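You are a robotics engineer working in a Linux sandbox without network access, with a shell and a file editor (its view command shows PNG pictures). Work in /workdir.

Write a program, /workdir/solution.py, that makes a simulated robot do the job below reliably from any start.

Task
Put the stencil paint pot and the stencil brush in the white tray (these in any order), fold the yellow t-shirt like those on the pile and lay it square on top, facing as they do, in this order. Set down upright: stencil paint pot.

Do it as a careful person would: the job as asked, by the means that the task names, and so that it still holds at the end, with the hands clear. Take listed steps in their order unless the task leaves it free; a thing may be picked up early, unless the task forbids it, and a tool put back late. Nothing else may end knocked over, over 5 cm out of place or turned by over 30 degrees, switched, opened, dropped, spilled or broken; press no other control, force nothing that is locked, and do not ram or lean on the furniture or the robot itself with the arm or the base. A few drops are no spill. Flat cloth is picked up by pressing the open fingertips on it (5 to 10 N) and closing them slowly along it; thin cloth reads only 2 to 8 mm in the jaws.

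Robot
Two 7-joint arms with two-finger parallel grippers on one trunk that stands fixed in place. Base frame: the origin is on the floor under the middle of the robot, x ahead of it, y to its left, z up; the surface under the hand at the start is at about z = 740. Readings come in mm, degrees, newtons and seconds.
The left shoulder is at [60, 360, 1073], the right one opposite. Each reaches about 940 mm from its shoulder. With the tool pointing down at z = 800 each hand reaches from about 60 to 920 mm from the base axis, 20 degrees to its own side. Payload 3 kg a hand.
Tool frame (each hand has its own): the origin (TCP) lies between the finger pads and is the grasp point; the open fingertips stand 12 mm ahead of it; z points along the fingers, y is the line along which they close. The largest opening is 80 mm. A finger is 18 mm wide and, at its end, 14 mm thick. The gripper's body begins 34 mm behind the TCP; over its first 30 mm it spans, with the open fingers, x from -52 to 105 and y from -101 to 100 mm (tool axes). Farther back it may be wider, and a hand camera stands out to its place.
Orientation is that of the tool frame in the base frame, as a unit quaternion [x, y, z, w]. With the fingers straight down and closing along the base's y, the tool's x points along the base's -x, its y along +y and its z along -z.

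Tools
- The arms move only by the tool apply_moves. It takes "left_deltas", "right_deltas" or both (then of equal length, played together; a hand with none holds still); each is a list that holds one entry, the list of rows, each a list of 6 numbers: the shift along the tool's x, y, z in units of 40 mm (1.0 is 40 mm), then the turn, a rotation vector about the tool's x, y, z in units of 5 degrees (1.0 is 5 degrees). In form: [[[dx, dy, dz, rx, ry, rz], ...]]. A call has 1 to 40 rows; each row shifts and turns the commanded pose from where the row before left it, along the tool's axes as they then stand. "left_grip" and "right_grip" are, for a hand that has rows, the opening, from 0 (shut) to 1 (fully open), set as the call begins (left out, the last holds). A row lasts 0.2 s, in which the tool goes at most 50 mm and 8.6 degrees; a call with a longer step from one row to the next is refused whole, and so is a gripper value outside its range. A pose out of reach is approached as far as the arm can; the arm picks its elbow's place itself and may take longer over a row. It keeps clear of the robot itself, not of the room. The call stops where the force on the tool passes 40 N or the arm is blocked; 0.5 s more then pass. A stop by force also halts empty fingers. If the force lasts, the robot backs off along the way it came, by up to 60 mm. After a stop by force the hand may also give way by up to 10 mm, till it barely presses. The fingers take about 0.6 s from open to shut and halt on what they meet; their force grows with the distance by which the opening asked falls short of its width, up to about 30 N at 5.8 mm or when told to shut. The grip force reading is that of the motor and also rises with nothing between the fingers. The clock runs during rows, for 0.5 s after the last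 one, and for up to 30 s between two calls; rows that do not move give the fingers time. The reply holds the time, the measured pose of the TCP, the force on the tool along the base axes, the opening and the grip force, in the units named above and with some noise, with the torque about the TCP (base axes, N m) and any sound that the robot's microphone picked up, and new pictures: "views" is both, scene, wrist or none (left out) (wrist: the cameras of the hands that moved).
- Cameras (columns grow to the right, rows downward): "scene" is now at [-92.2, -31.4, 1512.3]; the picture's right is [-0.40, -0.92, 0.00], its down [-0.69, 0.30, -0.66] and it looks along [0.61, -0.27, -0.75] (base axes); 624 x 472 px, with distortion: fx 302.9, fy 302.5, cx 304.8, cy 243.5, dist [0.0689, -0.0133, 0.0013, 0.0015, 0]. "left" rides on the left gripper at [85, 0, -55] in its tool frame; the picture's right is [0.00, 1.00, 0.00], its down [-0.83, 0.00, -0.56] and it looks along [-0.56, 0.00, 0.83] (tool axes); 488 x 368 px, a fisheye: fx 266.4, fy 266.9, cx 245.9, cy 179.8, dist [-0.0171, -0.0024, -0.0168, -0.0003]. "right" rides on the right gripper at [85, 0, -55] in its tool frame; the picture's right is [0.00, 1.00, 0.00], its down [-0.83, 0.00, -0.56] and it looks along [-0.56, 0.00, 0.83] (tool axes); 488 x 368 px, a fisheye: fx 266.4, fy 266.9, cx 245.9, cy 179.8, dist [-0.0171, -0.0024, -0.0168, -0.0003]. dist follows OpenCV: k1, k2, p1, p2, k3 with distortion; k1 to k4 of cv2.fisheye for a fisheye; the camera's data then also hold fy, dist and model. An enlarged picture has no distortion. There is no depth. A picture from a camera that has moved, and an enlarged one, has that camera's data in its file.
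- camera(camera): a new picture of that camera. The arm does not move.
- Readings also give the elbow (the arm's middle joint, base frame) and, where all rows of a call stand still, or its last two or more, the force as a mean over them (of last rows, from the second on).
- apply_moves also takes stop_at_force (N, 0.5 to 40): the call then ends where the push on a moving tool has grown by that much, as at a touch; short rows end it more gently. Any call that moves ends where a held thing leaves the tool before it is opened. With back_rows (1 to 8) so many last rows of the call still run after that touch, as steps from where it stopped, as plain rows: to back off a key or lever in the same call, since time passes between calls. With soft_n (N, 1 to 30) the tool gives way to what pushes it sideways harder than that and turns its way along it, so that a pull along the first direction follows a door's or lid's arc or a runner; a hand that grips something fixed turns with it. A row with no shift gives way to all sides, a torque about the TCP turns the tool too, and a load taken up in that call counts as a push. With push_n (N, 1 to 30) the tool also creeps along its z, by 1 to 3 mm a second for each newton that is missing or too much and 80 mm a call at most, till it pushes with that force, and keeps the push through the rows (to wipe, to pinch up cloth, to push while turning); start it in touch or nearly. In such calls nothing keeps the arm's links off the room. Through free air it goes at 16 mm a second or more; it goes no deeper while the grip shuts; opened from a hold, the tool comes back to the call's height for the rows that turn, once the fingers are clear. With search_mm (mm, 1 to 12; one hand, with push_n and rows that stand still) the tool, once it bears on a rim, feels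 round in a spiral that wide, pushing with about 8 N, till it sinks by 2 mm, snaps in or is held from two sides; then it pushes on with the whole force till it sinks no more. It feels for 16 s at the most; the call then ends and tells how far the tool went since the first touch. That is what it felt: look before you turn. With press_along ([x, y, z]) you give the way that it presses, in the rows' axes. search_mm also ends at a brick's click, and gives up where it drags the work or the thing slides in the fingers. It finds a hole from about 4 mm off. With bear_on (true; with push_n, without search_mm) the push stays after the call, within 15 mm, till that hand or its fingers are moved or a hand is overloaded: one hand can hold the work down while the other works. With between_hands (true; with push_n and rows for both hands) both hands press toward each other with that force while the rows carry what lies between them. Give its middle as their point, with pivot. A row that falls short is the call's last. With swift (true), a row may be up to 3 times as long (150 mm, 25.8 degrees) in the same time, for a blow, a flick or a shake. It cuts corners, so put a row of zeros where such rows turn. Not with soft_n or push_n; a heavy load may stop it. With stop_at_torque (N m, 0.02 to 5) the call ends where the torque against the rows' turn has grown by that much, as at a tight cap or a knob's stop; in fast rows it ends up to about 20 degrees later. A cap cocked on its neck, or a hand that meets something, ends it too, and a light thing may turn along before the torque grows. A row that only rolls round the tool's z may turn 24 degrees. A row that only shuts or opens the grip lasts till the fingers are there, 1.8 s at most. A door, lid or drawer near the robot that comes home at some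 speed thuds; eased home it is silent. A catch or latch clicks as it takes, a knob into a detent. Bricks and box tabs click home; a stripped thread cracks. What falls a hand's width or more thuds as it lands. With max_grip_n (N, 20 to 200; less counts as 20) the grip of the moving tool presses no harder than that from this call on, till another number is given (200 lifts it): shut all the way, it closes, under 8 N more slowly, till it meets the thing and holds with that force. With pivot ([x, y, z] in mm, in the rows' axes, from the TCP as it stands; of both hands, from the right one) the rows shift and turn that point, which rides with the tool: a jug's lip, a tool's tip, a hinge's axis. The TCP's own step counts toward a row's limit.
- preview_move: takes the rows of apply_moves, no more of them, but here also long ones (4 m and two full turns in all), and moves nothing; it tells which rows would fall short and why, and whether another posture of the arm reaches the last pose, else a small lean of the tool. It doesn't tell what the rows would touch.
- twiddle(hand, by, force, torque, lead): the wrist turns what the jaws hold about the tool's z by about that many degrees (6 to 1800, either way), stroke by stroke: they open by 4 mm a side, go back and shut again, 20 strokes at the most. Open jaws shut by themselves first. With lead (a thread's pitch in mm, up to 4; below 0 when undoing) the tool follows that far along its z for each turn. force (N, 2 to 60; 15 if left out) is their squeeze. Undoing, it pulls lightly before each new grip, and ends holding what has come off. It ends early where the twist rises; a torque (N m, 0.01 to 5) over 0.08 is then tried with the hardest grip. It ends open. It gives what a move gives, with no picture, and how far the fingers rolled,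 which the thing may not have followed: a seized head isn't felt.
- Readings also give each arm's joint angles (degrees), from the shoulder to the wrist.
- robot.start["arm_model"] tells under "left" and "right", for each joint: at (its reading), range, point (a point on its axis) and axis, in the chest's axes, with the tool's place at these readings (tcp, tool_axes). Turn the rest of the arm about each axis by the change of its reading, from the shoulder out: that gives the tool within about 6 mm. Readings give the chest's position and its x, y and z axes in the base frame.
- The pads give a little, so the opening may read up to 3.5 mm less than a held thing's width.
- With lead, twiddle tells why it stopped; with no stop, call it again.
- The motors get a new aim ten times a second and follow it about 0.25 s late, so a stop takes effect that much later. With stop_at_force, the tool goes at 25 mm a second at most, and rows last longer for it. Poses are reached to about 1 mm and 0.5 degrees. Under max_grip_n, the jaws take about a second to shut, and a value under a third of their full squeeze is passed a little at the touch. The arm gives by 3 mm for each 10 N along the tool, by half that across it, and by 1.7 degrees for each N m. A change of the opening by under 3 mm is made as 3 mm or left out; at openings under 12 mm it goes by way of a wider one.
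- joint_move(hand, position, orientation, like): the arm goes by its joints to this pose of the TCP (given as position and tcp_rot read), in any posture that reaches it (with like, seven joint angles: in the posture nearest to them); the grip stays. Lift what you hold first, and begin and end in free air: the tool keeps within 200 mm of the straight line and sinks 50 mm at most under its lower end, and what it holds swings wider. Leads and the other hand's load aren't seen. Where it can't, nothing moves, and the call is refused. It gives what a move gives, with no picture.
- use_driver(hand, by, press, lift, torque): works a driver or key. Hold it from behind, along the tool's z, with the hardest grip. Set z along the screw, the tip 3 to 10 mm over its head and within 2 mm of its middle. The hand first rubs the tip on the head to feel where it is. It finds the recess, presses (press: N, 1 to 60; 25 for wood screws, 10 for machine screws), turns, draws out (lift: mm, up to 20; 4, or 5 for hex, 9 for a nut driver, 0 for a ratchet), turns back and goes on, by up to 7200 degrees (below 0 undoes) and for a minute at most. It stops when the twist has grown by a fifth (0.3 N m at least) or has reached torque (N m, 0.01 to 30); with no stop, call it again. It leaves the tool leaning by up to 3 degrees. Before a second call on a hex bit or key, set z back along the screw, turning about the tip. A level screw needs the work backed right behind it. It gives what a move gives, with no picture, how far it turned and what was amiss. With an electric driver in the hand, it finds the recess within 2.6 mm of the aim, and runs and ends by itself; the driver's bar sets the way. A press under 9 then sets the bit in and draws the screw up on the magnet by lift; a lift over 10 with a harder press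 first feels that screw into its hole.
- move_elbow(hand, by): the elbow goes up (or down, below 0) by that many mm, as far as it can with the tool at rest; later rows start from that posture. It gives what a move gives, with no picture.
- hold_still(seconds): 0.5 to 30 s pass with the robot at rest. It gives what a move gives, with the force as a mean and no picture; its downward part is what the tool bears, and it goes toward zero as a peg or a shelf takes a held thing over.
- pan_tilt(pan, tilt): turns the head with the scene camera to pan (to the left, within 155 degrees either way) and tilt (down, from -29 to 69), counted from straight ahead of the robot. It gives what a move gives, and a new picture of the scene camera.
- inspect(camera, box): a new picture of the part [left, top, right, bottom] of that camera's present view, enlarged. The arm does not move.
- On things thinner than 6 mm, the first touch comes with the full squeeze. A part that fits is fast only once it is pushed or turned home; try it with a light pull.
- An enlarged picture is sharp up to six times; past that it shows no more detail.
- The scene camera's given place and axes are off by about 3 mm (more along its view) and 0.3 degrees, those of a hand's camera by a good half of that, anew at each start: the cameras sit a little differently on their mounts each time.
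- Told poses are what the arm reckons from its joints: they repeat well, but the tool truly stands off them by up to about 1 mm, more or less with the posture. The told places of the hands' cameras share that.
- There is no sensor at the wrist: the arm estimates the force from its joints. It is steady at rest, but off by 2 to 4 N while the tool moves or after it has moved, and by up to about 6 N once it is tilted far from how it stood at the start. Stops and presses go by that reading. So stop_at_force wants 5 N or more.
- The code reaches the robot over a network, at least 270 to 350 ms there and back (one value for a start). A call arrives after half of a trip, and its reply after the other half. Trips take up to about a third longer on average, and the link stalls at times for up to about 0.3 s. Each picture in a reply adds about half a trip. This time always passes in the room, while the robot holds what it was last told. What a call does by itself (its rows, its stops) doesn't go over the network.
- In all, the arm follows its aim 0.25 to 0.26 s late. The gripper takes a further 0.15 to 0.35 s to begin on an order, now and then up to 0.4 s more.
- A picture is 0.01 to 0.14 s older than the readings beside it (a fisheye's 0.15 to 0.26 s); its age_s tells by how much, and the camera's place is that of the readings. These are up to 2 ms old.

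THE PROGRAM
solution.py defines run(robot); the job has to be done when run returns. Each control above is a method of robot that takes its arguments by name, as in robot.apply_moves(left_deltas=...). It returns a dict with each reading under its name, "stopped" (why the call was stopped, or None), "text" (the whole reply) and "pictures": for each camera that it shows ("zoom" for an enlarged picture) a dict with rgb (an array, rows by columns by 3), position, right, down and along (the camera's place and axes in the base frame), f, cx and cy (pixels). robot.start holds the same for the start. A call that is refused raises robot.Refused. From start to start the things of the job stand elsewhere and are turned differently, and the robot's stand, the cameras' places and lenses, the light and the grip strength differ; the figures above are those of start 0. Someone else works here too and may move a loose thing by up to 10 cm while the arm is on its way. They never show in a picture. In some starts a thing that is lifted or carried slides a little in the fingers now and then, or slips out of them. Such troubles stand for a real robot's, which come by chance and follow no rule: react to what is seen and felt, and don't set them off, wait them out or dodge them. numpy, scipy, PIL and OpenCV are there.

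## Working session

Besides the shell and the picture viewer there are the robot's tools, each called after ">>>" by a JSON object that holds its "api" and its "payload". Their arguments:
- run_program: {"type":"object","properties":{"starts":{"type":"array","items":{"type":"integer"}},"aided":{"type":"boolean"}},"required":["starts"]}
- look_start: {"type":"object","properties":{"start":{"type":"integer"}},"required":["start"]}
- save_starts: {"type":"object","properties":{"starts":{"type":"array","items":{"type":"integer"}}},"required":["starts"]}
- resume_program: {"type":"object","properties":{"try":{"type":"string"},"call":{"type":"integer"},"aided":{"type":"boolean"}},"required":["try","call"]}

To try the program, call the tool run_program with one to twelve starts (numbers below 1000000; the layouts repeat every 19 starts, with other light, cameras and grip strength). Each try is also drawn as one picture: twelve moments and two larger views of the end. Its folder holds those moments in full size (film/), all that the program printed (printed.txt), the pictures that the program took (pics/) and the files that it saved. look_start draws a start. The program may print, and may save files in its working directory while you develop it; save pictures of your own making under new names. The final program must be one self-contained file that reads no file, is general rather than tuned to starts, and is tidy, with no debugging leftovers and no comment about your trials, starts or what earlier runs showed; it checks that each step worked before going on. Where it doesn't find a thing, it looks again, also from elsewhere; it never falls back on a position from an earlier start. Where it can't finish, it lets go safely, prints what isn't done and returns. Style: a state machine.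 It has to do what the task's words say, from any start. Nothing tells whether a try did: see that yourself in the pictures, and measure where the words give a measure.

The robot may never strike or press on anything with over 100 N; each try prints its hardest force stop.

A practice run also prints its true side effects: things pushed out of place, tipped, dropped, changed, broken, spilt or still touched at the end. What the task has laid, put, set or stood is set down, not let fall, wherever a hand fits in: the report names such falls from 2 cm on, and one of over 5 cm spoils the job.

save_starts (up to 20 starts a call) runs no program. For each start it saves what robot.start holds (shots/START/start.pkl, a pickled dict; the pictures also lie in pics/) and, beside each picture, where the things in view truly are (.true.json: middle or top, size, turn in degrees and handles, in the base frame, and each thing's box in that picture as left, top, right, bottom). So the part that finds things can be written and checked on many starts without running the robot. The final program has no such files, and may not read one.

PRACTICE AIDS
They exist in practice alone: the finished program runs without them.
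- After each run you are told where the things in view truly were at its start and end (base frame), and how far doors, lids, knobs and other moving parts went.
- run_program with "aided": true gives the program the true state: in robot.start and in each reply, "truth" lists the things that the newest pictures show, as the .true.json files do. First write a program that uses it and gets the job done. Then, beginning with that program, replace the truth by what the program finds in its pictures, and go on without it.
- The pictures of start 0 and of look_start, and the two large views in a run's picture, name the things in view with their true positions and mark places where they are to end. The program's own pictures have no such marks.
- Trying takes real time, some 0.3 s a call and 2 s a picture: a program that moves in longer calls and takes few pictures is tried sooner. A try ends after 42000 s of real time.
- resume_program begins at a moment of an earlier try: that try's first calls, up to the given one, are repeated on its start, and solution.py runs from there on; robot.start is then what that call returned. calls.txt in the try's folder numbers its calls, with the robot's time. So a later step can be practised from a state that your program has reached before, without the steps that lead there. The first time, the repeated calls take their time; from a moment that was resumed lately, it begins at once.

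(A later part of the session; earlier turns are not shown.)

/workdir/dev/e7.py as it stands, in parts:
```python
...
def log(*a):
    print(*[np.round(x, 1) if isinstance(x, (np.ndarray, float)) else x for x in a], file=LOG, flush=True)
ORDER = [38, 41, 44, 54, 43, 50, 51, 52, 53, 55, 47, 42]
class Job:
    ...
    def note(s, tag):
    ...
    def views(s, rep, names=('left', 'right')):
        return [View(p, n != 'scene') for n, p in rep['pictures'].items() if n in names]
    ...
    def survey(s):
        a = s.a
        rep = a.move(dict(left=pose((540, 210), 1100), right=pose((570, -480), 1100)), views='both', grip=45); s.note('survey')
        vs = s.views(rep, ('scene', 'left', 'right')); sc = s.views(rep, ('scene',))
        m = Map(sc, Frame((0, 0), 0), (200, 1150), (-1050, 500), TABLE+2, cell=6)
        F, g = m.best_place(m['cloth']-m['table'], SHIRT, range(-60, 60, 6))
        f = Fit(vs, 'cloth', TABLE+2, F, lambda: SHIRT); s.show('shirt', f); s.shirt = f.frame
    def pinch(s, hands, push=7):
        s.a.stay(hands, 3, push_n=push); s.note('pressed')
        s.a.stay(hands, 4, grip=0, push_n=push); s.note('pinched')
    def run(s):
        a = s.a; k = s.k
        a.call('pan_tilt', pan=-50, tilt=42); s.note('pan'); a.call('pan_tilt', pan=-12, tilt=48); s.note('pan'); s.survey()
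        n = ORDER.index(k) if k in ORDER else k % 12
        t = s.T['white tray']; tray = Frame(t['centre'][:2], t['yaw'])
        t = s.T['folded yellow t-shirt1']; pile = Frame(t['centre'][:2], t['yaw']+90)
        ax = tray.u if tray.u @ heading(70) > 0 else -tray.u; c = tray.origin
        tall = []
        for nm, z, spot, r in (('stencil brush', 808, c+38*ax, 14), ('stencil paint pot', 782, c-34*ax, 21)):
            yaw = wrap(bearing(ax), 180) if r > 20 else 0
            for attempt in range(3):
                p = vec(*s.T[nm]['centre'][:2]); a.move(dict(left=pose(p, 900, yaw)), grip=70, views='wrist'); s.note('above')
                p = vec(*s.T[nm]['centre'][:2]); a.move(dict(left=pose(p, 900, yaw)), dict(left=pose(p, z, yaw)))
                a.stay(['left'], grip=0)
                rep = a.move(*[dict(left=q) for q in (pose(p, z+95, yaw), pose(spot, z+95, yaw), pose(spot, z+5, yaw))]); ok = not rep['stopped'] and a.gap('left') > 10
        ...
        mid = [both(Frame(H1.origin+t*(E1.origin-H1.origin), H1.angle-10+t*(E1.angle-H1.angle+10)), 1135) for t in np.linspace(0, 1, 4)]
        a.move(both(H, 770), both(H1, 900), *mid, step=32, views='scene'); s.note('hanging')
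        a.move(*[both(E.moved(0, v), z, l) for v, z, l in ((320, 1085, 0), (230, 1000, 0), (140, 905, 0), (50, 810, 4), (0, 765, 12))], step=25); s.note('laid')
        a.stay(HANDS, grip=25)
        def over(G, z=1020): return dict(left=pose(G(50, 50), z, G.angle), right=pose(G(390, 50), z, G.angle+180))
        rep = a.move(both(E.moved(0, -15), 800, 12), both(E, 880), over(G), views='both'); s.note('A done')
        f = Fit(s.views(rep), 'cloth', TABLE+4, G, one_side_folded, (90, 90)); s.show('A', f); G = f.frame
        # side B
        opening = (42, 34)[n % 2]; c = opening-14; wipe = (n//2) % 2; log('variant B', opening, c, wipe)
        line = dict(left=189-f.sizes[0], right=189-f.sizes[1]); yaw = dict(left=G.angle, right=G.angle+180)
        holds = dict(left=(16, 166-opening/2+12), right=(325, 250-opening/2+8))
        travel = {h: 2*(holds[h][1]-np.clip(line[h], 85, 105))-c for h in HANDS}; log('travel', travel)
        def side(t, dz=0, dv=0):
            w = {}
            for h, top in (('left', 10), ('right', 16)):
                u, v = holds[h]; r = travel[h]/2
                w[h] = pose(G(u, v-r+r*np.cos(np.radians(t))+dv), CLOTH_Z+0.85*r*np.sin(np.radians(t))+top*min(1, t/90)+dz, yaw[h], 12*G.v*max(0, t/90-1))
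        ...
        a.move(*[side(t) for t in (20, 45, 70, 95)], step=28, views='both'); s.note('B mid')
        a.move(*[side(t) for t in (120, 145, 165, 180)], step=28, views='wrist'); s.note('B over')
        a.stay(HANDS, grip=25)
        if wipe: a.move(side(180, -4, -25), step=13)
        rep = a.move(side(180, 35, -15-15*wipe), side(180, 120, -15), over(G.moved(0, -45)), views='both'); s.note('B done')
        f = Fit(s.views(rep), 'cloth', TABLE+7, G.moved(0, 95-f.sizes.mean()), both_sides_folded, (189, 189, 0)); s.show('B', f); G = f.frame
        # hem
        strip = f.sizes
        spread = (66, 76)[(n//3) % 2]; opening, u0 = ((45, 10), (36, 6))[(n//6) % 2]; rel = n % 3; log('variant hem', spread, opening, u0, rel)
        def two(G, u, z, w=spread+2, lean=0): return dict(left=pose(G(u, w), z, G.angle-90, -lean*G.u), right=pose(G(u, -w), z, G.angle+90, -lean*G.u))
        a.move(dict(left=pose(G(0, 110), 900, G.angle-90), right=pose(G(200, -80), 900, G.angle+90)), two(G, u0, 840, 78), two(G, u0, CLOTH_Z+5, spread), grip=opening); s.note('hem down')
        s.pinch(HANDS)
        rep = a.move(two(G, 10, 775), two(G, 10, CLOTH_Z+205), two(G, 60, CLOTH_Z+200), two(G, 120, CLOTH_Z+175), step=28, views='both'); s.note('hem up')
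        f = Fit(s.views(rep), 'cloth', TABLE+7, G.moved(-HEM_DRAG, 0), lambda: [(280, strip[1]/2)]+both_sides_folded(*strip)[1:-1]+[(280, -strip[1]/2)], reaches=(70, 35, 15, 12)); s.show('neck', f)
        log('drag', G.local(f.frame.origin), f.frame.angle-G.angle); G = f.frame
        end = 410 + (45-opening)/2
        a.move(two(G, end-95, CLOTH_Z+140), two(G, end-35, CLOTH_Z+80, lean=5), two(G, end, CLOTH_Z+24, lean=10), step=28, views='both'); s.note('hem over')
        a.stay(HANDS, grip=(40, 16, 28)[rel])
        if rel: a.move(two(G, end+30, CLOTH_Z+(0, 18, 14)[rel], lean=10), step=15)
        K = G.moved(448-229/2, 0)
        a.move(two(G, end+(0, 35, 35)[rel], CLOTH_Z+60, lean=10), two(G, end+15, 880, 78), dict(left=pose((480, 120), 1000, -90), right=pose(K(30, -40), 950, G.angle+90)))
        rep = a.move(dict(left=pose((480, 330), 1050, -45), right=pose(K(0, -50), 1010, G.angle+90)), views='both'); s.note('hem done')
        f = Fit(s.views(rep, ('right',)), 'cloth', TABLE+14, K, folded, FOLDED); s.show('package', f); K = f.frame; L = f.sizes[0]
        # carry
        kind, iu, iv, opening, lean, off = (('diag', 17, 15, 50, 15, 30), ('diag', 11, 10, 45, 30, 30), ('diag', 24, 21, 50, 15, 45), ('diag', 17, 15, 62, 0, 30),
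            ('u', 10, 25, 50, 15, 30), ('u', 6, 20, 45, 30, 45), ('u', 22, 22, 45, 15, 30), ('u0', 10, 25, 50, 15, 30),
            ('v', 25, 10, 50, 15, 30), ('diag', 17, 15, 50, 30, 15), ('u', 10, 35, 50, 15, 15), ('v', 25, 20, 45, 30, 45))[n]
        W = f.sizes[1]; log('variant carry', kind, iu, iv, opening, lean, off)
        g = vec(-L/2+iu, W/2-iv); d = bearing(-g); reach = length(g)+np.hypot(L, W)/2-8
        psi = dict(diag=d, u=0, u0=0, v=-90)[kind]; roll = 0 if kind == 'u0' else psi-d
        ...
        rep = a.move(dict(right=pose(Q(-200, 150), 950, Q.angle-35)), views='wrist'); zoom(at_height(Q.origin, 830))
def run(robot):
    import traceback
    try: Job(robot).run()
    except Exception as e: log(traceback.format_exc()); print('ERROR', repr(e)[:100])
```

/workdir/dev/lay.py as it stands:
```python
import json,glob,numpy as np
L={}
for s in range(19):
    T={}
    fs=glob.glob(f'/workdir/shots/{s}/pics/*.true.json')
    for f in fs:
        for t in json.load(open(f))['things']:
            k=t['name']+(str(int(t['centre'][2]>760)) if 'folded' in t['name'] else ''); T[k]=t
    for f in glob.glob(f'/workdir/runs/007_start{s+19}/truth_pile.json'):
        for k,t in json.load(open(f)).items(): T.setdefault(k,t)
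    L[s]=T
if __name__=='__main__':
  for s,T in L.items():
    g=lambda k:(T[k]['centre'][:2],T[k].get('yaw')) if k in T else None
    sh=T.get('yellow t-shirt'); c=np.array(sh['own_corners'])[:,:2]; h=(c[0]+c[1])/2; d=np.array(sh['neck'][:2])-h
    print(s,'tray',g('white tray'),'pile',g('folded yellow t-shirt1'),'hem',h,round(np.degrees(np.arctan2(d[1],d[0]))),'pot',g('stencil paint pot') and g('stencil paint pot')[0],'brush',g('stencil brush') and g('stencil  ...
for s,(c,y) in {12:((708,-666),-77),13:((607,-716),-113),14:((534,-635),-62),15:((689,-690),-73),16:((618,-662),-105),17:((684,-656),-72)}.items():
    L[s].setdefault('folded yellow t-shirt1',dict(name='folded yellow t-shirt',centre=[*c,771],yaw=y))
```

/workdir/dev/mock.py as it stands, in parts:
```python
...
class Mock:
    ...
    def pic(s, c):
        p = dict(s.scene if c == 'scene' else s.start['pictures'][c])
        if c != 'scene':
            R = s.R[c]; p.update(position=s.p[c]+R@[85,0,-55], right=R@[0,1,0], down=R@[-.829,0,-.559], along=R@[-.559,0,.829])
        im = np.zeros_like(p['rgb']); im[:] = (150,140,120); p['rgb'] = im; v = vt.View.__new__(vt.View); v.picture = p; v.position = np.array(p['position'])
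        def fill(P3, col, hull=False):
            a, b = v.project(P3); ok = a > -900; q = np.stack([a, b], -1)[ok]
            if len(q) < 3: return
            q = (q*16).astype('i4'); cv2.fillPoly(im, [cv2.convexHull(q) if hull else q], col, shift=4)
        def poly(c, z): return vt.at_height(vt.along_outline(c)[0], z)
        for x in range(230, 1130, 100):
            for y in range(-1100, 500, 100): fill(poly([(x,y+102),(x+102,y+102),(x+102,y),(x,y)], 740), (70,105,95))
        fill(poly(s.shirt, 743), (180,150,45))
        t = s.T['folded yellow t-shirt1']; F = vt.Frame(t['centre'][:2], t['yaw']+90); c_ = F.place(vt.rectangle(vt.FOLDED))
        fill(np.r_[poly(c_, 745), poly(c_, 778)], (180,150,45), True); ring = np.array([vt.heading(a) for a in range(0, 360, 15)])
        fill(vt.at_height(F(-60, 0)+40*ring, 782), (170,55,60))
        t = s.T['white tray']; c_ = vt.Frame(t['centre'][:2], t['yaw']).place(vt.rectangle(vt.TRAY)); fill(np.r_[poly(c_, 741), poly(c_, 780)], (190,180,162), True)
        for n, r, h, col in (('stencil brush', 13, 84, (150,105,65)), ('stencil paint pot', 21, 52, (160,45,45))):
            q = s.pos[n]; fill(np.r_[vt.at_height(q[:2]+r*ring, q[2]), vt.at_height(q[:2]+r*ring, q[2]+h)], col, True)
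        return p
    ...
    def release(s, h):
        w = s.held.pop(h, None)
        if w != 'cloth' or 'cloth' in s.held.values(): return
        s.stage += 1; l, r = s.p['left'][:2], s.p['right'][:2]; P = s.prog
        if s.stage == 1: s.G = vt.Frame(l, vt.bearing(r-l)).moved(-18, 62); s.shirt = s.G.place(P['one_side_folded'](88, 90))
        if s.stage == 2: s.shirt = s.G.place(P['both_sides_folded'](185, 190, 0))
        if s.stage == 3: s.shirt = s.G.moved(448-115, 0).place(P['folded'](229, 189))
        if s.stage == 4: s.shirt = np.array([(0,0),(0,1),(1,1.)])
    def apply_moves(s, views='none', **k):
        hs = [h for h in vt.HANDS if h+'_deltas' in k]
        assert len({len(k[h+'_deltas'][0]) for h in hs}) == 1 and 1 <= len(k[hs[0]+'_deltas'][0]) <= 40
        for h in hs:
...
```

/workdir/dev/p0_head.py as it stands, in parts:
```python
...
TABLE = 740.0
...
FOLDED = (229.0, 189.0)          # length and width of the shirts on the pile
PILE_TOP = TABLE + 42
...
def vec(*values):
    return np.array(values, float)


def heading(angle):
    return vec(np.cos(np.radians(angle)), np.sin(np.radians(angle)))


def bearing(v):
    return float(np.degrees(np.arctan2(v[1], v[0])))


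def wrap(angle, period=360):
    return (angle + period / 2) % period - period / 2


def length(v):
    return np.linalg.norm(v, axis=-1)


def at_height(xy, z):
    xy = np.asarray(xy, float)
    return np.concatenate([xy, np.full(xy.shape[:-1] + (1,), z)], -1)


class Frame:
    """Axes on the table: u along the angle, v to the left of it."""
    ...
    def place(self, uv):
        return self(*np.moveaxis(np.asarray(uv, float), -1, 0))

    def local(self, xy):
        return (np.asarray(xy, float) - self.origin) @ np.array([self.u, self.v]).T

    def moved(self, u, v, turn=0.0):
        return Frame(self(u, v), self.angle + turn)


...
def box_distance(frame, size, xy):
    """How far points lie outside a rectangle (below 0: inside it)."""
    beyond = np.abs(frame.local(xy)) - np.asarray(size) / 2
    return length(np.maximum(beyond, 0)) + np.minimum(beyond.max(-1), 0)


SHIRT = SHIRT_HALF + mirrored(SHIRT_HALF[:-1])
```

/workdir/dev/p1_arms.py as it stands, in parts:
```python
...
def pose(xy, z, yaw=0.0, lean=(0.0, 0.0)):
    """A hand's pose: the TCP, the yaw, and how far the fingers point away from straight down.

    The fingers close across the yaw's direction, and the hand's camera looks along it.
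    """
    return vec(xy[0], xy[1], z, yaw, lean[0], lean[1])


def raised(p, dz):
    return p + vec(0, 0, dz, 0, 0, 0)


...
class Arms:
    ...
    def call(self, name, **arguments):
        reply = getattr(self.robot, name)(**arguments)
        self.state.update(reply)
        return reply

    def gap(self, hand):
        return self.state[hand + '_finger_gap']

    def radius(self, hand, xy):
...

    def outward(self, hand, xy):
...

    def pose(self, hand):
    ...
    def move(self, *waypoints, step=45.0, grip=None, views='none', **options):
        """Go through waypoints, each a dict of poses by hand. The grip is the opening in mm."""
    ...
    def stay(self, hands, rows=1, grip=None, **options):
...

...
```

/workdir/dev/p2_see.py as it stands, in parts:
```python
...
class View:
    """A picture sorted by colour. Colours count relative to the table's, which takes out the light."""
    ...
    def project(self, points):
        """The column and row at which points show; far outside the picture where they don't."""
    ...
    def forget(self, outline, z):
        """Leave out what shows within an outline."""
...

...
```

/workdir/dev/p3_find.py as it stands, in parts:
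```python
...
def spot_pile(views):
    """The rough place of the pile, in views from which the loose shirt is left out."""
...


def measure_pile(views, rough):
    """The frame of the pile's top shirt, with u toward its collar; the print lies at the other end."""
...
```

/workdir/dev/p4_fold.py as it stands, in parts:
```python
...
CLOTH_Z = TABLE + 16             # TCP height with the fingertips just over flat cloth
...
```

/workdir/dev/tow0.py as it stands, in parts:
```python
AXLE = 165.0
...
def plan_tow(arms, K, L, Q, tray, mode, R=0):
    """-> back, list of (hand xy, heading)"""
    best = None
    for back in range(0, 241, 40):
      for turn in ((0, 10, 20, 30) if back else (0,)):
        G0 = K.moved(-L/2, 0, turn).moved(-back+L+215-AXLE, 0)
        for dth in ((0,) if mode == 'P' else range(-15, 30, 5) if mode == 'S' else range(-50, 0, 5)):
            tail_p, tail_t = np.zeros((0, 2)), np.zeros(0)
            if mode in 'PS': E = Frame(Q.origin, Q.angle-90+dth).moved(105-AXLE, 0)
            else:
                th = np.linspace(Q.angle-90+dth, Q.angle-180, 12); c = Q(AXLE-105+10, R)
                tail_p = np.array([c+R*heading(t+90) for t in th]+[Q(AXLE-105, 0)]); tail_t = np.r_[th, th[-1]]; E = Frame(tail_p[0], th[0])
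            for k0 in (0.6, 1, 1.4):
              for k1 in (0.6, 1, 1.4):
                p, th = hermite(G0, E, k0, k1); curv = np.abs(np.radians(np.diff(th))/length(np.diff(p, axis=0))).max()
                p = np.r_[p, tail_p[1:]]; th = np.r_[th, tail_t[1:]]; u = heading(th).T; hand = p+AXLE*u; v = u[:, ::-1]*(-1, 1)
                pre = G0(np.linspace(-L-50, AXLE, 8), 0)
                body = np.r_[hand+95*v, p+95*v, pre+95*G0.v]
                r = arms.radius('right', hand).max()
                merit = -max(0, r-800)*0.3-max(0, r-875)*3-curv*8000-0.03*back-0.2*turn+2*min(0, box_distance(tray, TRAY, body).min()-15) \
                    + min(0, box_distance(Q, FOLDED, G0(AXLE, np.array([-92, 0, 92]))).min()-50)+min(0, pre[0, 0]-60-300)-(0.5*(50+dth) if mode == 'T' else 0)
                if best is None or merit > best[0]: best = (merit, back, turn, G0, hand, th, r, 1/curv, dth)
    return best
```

View /tmp/m.png

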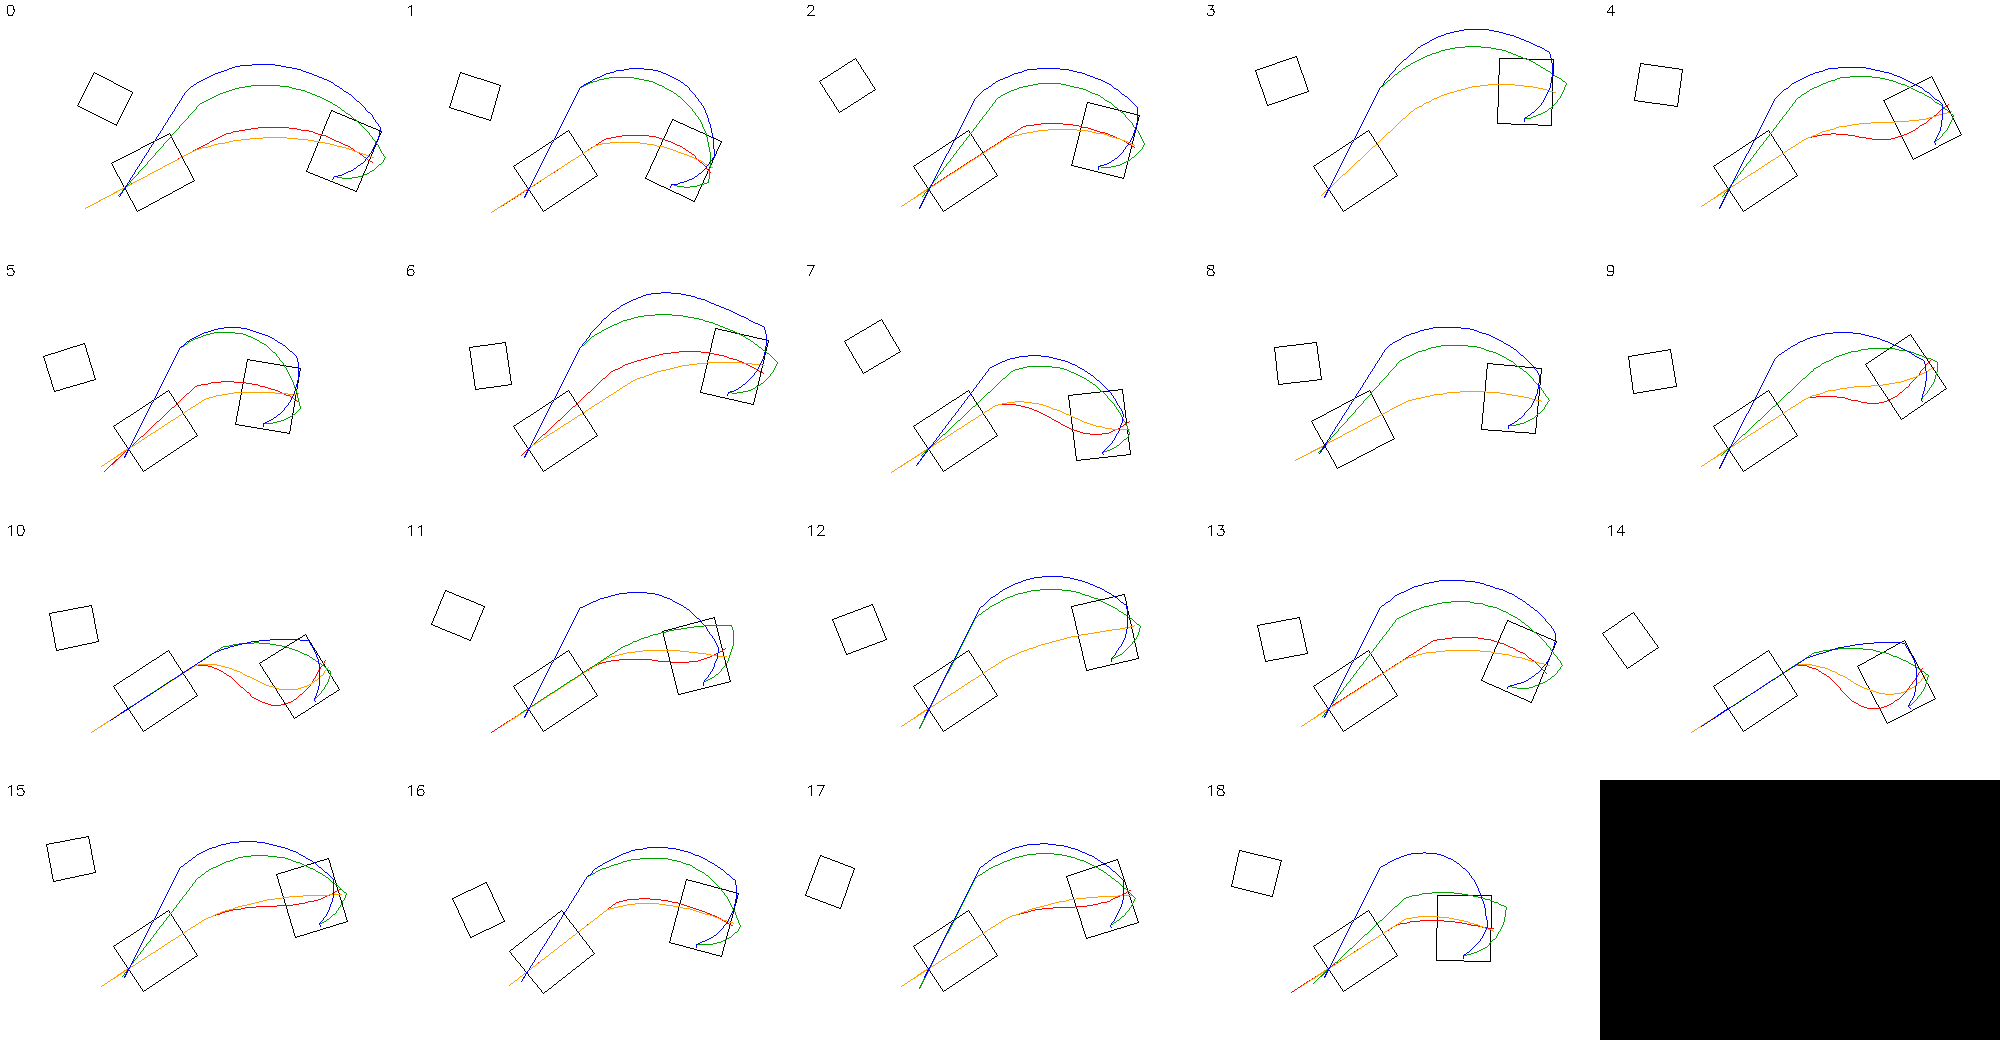

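```bash
cd /workdir; python3 - <<'EOF'
t=open('dev/tow0.py').read()
t=t.replace("G0 = K.moved(-L/2, 0, turn).moved(-back+L+215-AXLE, 0)","G0 = K.moved(-L/2+AXLE, 0, turn).moved(-AXLE-back+L+215-AXLE, 0)")
t=t.replace("for back in range(0, 241, 40):","for back in range(0, 201, 40):")
open('dev/tow0.py','w').write(t)
s=open('dev/e7.py').read()
s=s.replace("ORDER = [38, 41, 44, 54, 43, 50, 51, 52, 53, 55, 47, 42]","ORDER = [38, 41, 44, 54, 43, 50, 51, 52, 53, 55, 47, 56]")
s=s.replace("a.call('pan_tilt', pan=-50, tilt=42); s.note('pan'); ","")
s=s.replace("s.shirt = f.frame\n","s.shirt = f.frame; s.vs = vs\n")
s=s.replace("        t = s.T['folded yellow t-shirt1']; pile = Frame(t['centre'][:2], t['yaw']+90)\n","""        for v in s.vs: v.forget(s.shirt.place(SHIRT), TABLE+2)
        r = spot_pile(s.vs); log('rough pile', r.origin, r.angle)
        rep = a.move(dict(right=pose(r.origin-(50, 0), 1050, wrap(r.angle, 90))), views='wrist'); s.note('pile look'); vs = s.views(rep)
        vs[0].forget(s.shirt.place(SHIRT), TABLE+2); pile = measure_pile(vs, r); log('pile', pile.origin, pile.angle); log(s.T.get('folded yellow t-shirt1'))
        a.move(dict(right=pose((570, -480), 1100)))
""")
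s=s.replace("""        s.a.stay(hands, 4, grip=0, push_n=push); s.note('pinched')""","""        s.a.stay(hands, 4, grip=0, push_n=push); s.note('pinched')
        for h in hands:
            if s.a.gap(h) < 1:
                s.a.move({h: raised(s.a.pose(h), 6)}, grip=50); s.a.stay([h], 4, push_n=push); s.a.stay([h], 4, grip=0, push_n=push); s.note('again')""")
s=s.replace("opening = (42, 34)[n % 2]; c = opening-14; wipe = (n//2) % 2;","opening = 40; c = 28; wipe = (n//2) % 2;")
s=s.replace("spread = (66, 76)[(n//3) % 2]; opening, u0 = ((45, 10), (36, 6))[(n//6) % 2]; rel = n % 3;","spread = 70; opening, u0 = 36, 6; rel = 1;")
s=s.replace("dict(left=pose((480, 330), 1050, -45), right=","dict(left=pose((520, 330), 1050, -85, (0, -20)), right=")
i=s.index("        # carry"); j=s.index("def run(robot):")
s=s[:i]+'''        # carry
        mode, R, h, N = (('P', 0, 130, 4), ('P', 0, 130, 6), ('S', 0, 90, 4), ('T', 20, 170, 4), ('P', 0, 170, 3), ('P', 0, 90, 6),
                         ('T', 100, 130, 6), ('T', 100, 90, 3), ('S', 0, 170, 4), ('T', 20, 130, 5), ('T', 100, 170, 4), ('P', 0, 130, 8))[n]
        inset, opening = ((8, 50), (13, 44))[n % 2]; Q = pile
        m, back, turn, G0, hand, th, r, rad, dth = plan_tow(a, K, L, Q, tray, mode, R)
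        log('variant carry', mode, R, h, N, inset, 'back', back, 'turn', turn, 'r', r, 'dth', dth)
        def zoom(p):
            v = View(a.call('camera', camera='left')['pictures']['left'], True); x, y = v.project(p); w = int(np.clip(266*210/length(p-v.position), 45, 130))
            x, y = int(np.clip(x, w, 487-w)), int(np.clip(y, w, 367-w)); a.call('inspect', camera='left', box=[x-w, y-w, x+w, y+w])
        def at(F, u, z, lean=0): return dict(right=pose(F(u, 0), z, F.angle+90, lean*F.u))
        F0 = K.moved(-L/2+inset, 0); F1 = G0.moved(AXLE-215-L+inset, 0)
        a.move(at(F0, 0, 850), at(F0, 0, CLOTH_Z+10), grip=opening); s.pinch(['right'])
        a.move(at(F0, 0, 775), at(F1, 0, 790), at(F1, 15, TABLE+0.6*h), at(F1, 70, TABLE+0.9*h), at(F1, 150, TABLE+h, -5), at(F1, 250, TABLE+h, -10), step=25, views='wrist'); s.note('rolling'); zoom(at_height(F1(200, 0), 790))
        a.move(at(F1, 330, TABLE+0.9*h, -15), at(F1, L+215-inset, TABLE+85, -15), step=25, views='wrist'); s.note('rolled'); zoom(at_height(F1(330, 0), 770))
        way = []
        for p, t in zip(hand, th):
            F = Frame(p, t); gap = box_distance(Q, FOLDED, F(-20, np.linspace(-92, 92, 7)))
            z = np.interp(gap.min(), [25, 90], [PILE_TOP+80, TABLE+70]); way.append([F, z, gap.min()])
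        far = np.r_[np.cumsum(length(np.diff(hand, axis=0))[::-1])[::-1], 0]
        keep = [0]
        for i in range(1, len(way)):
            way[i][1] = min(way[i][1], PILE_TOP+np.interp(far[i], [0, 30, 150], [28, 45, 80]))
            if far[keep[-1]]-far[i] > 17 or i == len(way)-1: keep.append(i)
        edge = next(i for i in keep if way[i][2] < -10); edge = max(edge, keep[1]); mid = max(next(i for i in keep if far[i] < (90 if mode != 'T' else 170)), edge)
        go = lambda lo, hi: [at(way[i][0], 0, way[i][1], -15) for i in keep if lo < i <= hi]
        a.move(*go(0, edge), step=30, views='wrist'); s.note('at edge')
        a.move(dict(left=pose((600, 20), 1120, bearing(Q.origin-(600, 20)), 25*heading(bearing(Q.origin-(600, 20)))))); zoom(at_height(way[edge][0](-70, 0), 790))
        if mid > edge: a.move(*go(edge, mid), step=30, views='wrist')
        s.note('mid'); zoom(at_height(Q.origin, 800))
        a.move(*go(mid, 999), step=30, views='wrist'); s.note('laid'); zoom(at_height(Q.origin, 800))
        a.stay(['right'], grip=30); F = way[-1][0]
        a.move(at(F, 12, PILE_TOP+70, -10), at(F, 0, 950))
        def look(tag):
            a.move(dict(right=pose(Q(-50, 0), 1050, Q.angle)), views='wrist', grip=80); s.note(tag); zoom(at_height(Q.origin, 800))
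            t = s.T['yellow t-shirt']; c = vec(*t['centre'][:2]); X = Frame(c, bearing(vec(*t['neck'][:2])-c)).moved(5, 0)
            log('OFF', tag, Q.local(X.origin), wrap(X.angle-Q.angle), 'pile', [s.T.get('folded yellow t-shirt'+i, {}).get(k_) for i in '10' for k_ in ('centre', 'yaw')]); return X
        def shove(X, Y):
            turn = wrap(Y.angle-X.angle); off = -a.outward('right', X.origin)*np.clip(a.radius('right', X.origin)-765, 0, 50); off = Frame((0, 0), X.angle+turn/2).local(off)
            fr = [Frame(X.origin+t*(Y.origin-X.origin), X.angle+t*turn) for t in np.linspace(0, 1, 2+int(abs(turn)/15))]
            yaw = lambda F: F.angle-X.angle-turn+Q.angle
            a.move(*[dict(right=pose(fr[0].place(off), z, yaw(fr[0]))) for z in (900, PILE_TOP+36)], grip=70)
            a.stay(['right'], 4, push_n=N); s.note('pressed'); z = a.pose('right')[2]-0.3*N
            a.move(*[dict(right=pose(F.place(off), z, yaw(F))) for F in fr[1:]], step=10, push_n=N, views='wrist'); s.note('shoved')
            a.move(dict(right=raised(a.pose('right'), 80)))
        X = look('look1'); shove(X, Q if mode != 'T' or length(X.origin-Q.origin) > 12 or abs(wrap(X.angle-Q.angle)) > 6 else Q.moved(12, 0, 6))
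        X = look('look2'); shove(X, Q); look('look3')
        a.move(dict(right=pose(Q(-200, 100), 930, Q.angle-25)), views='wrist')
'''+s[j:]
open('dev/e8.py','w').write(s)
EOF
cat dev/p0_head.py dev/p1_arms.py dev/p2_see.py dev/p3_find.py dev/p4_fold.py dev/tow0.py dev/e8.py > solution.py
python3 - <<'EOF'
s=open('/workdir/dev/mock.py').read()
s=s.replace("if s.stage == 4: s.shirt = np.array([(0,0),(0,1),(1,1.)])","""if s.stage == 4:
            s.shirt = np.array([(0,0),(0,1),(1,1.)]); u = s.R['right'][:2, 1]; F = vt.Frame(r, vt.bearing(u)); t = s.T['folded yellow t-shirt1']
            if F.local(t['centre'][:2])[0] < 0: F = F.moved(0, 0, 180)
            s.T['yellow t-shirt'].update(centre=[*F(105, 0), 790], neck=[*F(200, 0), 790])""")
open('/workdir/dev/mock.py','w').write(s)
EOF
(python3 dev/mock.py 38 41 44 54 43 50 > /tmp/m1.txt 2>&1 & python3 dev/mock.py 51 52 53 55 47 56 > /tmp/m2.txt 2>&1; wait); cat /tmp/m1.txt /tmp/m2.txt | cut -c1-150 | awk '/MOCK/{k=$3 $4; if(k==p)next; p=k}{print}' | head -70; grep -h "variant carry\|OFF look1" /tmp/mock/x_start{38,41,44,54,43,50,51,52,53,55,47,56}/log.txt | cut -c1-100
```

```text
ERROR AttributeError("'NoneType' object has no attribute 'origin'")
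start 38 calls 3 t 4
ERROR AttributeError("'NoneType' object has no attribute 'origin'")
start 41 calls 3 t 4
ERROR AttributeError("'NoneType' object has no attribute 'origin'")
start 44 calls 3 t 4
ERROR AttributeError("'NoneType' object has no attribute 'origin'")
start 54 calls 3 t 4
ERROR AttributeError("'NoneType' object has no attribute 'origin'")
start 43 calls 3 t 4
ERROR AttributeError("'NoneType' object has no attribute 'origin'")
start 50 calls 3 t 4
ERROR AttributeError("'NoneType' object has no attribute 'origin'")
start 51 calls 3 t 4
ERROR AttributeError("'NoneType' object has no attribute 'origin'")
start 52 calls 3 t 4
ERROR AttributeError("'NoneType' object has no attribute 'origin'")
start 53 calls 3 t 4
ERROR AttributeError("'NoneType' object has no attribute 'origin'")
start 55 calls 3 t 4
ERROR AttributeError("'NoneType' object has no attribute 'origin'")
start 47 calls 3 t 5
ERROR AttributeError("'NoneType' object has no attribute 'origin'")
start 56 calls 3 t 3
```

```bash
cd /workdir; sed -i "s/c_ = F.place(vt.rectangle(vt.FOLDED))/c_ = F.place(vt.folded(*vt.FOLDED))/; s/fill(np.r_\[poly(c_, 745), poly(c_, 778)\], (180,150,45), True)/fill(poly(c_, 762), (180,150,45))/" dev/mock.py; (python3 dev/mock.py 38 41 44 54 43 50 > /tmp/m1.txt 2>&1 & python3 dev/mock.py 51 52 53 55 47 56 > /tmp/m2.txt 2>&1; wait); cat /tmp/m1.txt /tmp/m2.txt | cut -c1-150 | awk '/MOCK/{k=$3 $4; if(k==p)next; p=k}{print}' | head -70; grep -h "variant carry\|OFF look1" /tmp/mock/x_start{38,41,44,54,43,50,51,52,53,55,47,56}/log.txt | cut -c1-100
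```

```text
start 38 calls 79 t 139
start 41 calls 84 t 148
start 44 calls 85 t 147
start 54 calls 85 t 144
start 43 calls 84 t 147
start 50 calls 84 t 148
start 51 calls 85 t 146
start 52 calls 85 t 142
start 53 calls 84 t 148
start 55 calls 84 t 141
start 47 calls 85 t 144
start 56 calls 85 t 147
variant carry P 0 130 4 8 back 0 turn 0 r 717.8 dth 0
OFF look1 [0. 5.] 90.0 pile [[572.0, -803.0, 771.0], -112.0, [581.0, -799.0, 750.0], -115.0]
variant carry P 0 130 6 13 back 40 turn 10 r 863.8 dth 0
OFF look1 [1.3 5. ] 89.3 pile [[781.0, -737.0, 771.0], -92.0, [791.0, -736.0, 750.0], -95.0]
variant carry S 0 90 4 8 back 0 turn 0 r 846.7 dth 15
OFF look1 [-0.4  5.1] 104.5 pile [[729.0, -769.0, 771.0], -103.0, [739.0, -770.0, 750.0], -106.0]
variant carry T 20 170 4 13 back 40 turn 10 r 758.8 dth -10
OFF look1 [ 5.  -0.1] -0.0 pile [[618, -662, 771], -105, None, None]
variant carry P 0 170 3 8 back 120 turn 0 r 639.7 dth 0
OFF look1 [-0.   4.9] 90.0 pile [[624.0, -537.0, 771.0], -100.0, [634.0, -540.0, 750.0], -103.0]
variant carry P 0 90 6 13 back 120 turn 0 r 786.0 dth 0
OFF look1 [-0.9  5. ] 90.5 pile [[708, -666, 771], -77, None, None]
variant carry T 100 130 6 8 back 40 turn 20 r 865.2 dth -5
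OFF look1 [ 5. -0.] -0.0 pile [[607, -716, 771], -113, None, None]
variant carry T 100 90 3 13 back 80 turn 0 r 681.9 dth -20
OFF look1 [ 4.9 -0. ] 0.0 pile [[534, -635, 771], -62, None, None]
variant carry S 0 170 4 8 back 120 turn 0 r 775.1 dth -10
OFF look1 [0.1 5.1] 80.4 pile [[689, -690, 771], -73, None, None]
variant carry T 20 130 5 13 back 40 turn 10 r 804.0 dth -25
OFF look1 [5. 0.] 0.0 pile [[684, -656, 771], -72, None, None]
variant carry T 100 170 4 8 back 40 turn 20 r 815.6 dth -35
OFF look1 [ 5. -0.] 0.0 pile [[693.0, -669.0, 771.0], -56.0, [697.0, -664.0, 750.0], -58.0]
variant carry P 0 130 8 13 back 120 turn 0 r 585.5 dth 0
OFF look1 [-0.  5.] 90.0 pile [[583.0, -522.0, 771.0], -91.0, [593.0, -520.0, 750.0], -93.0]
```

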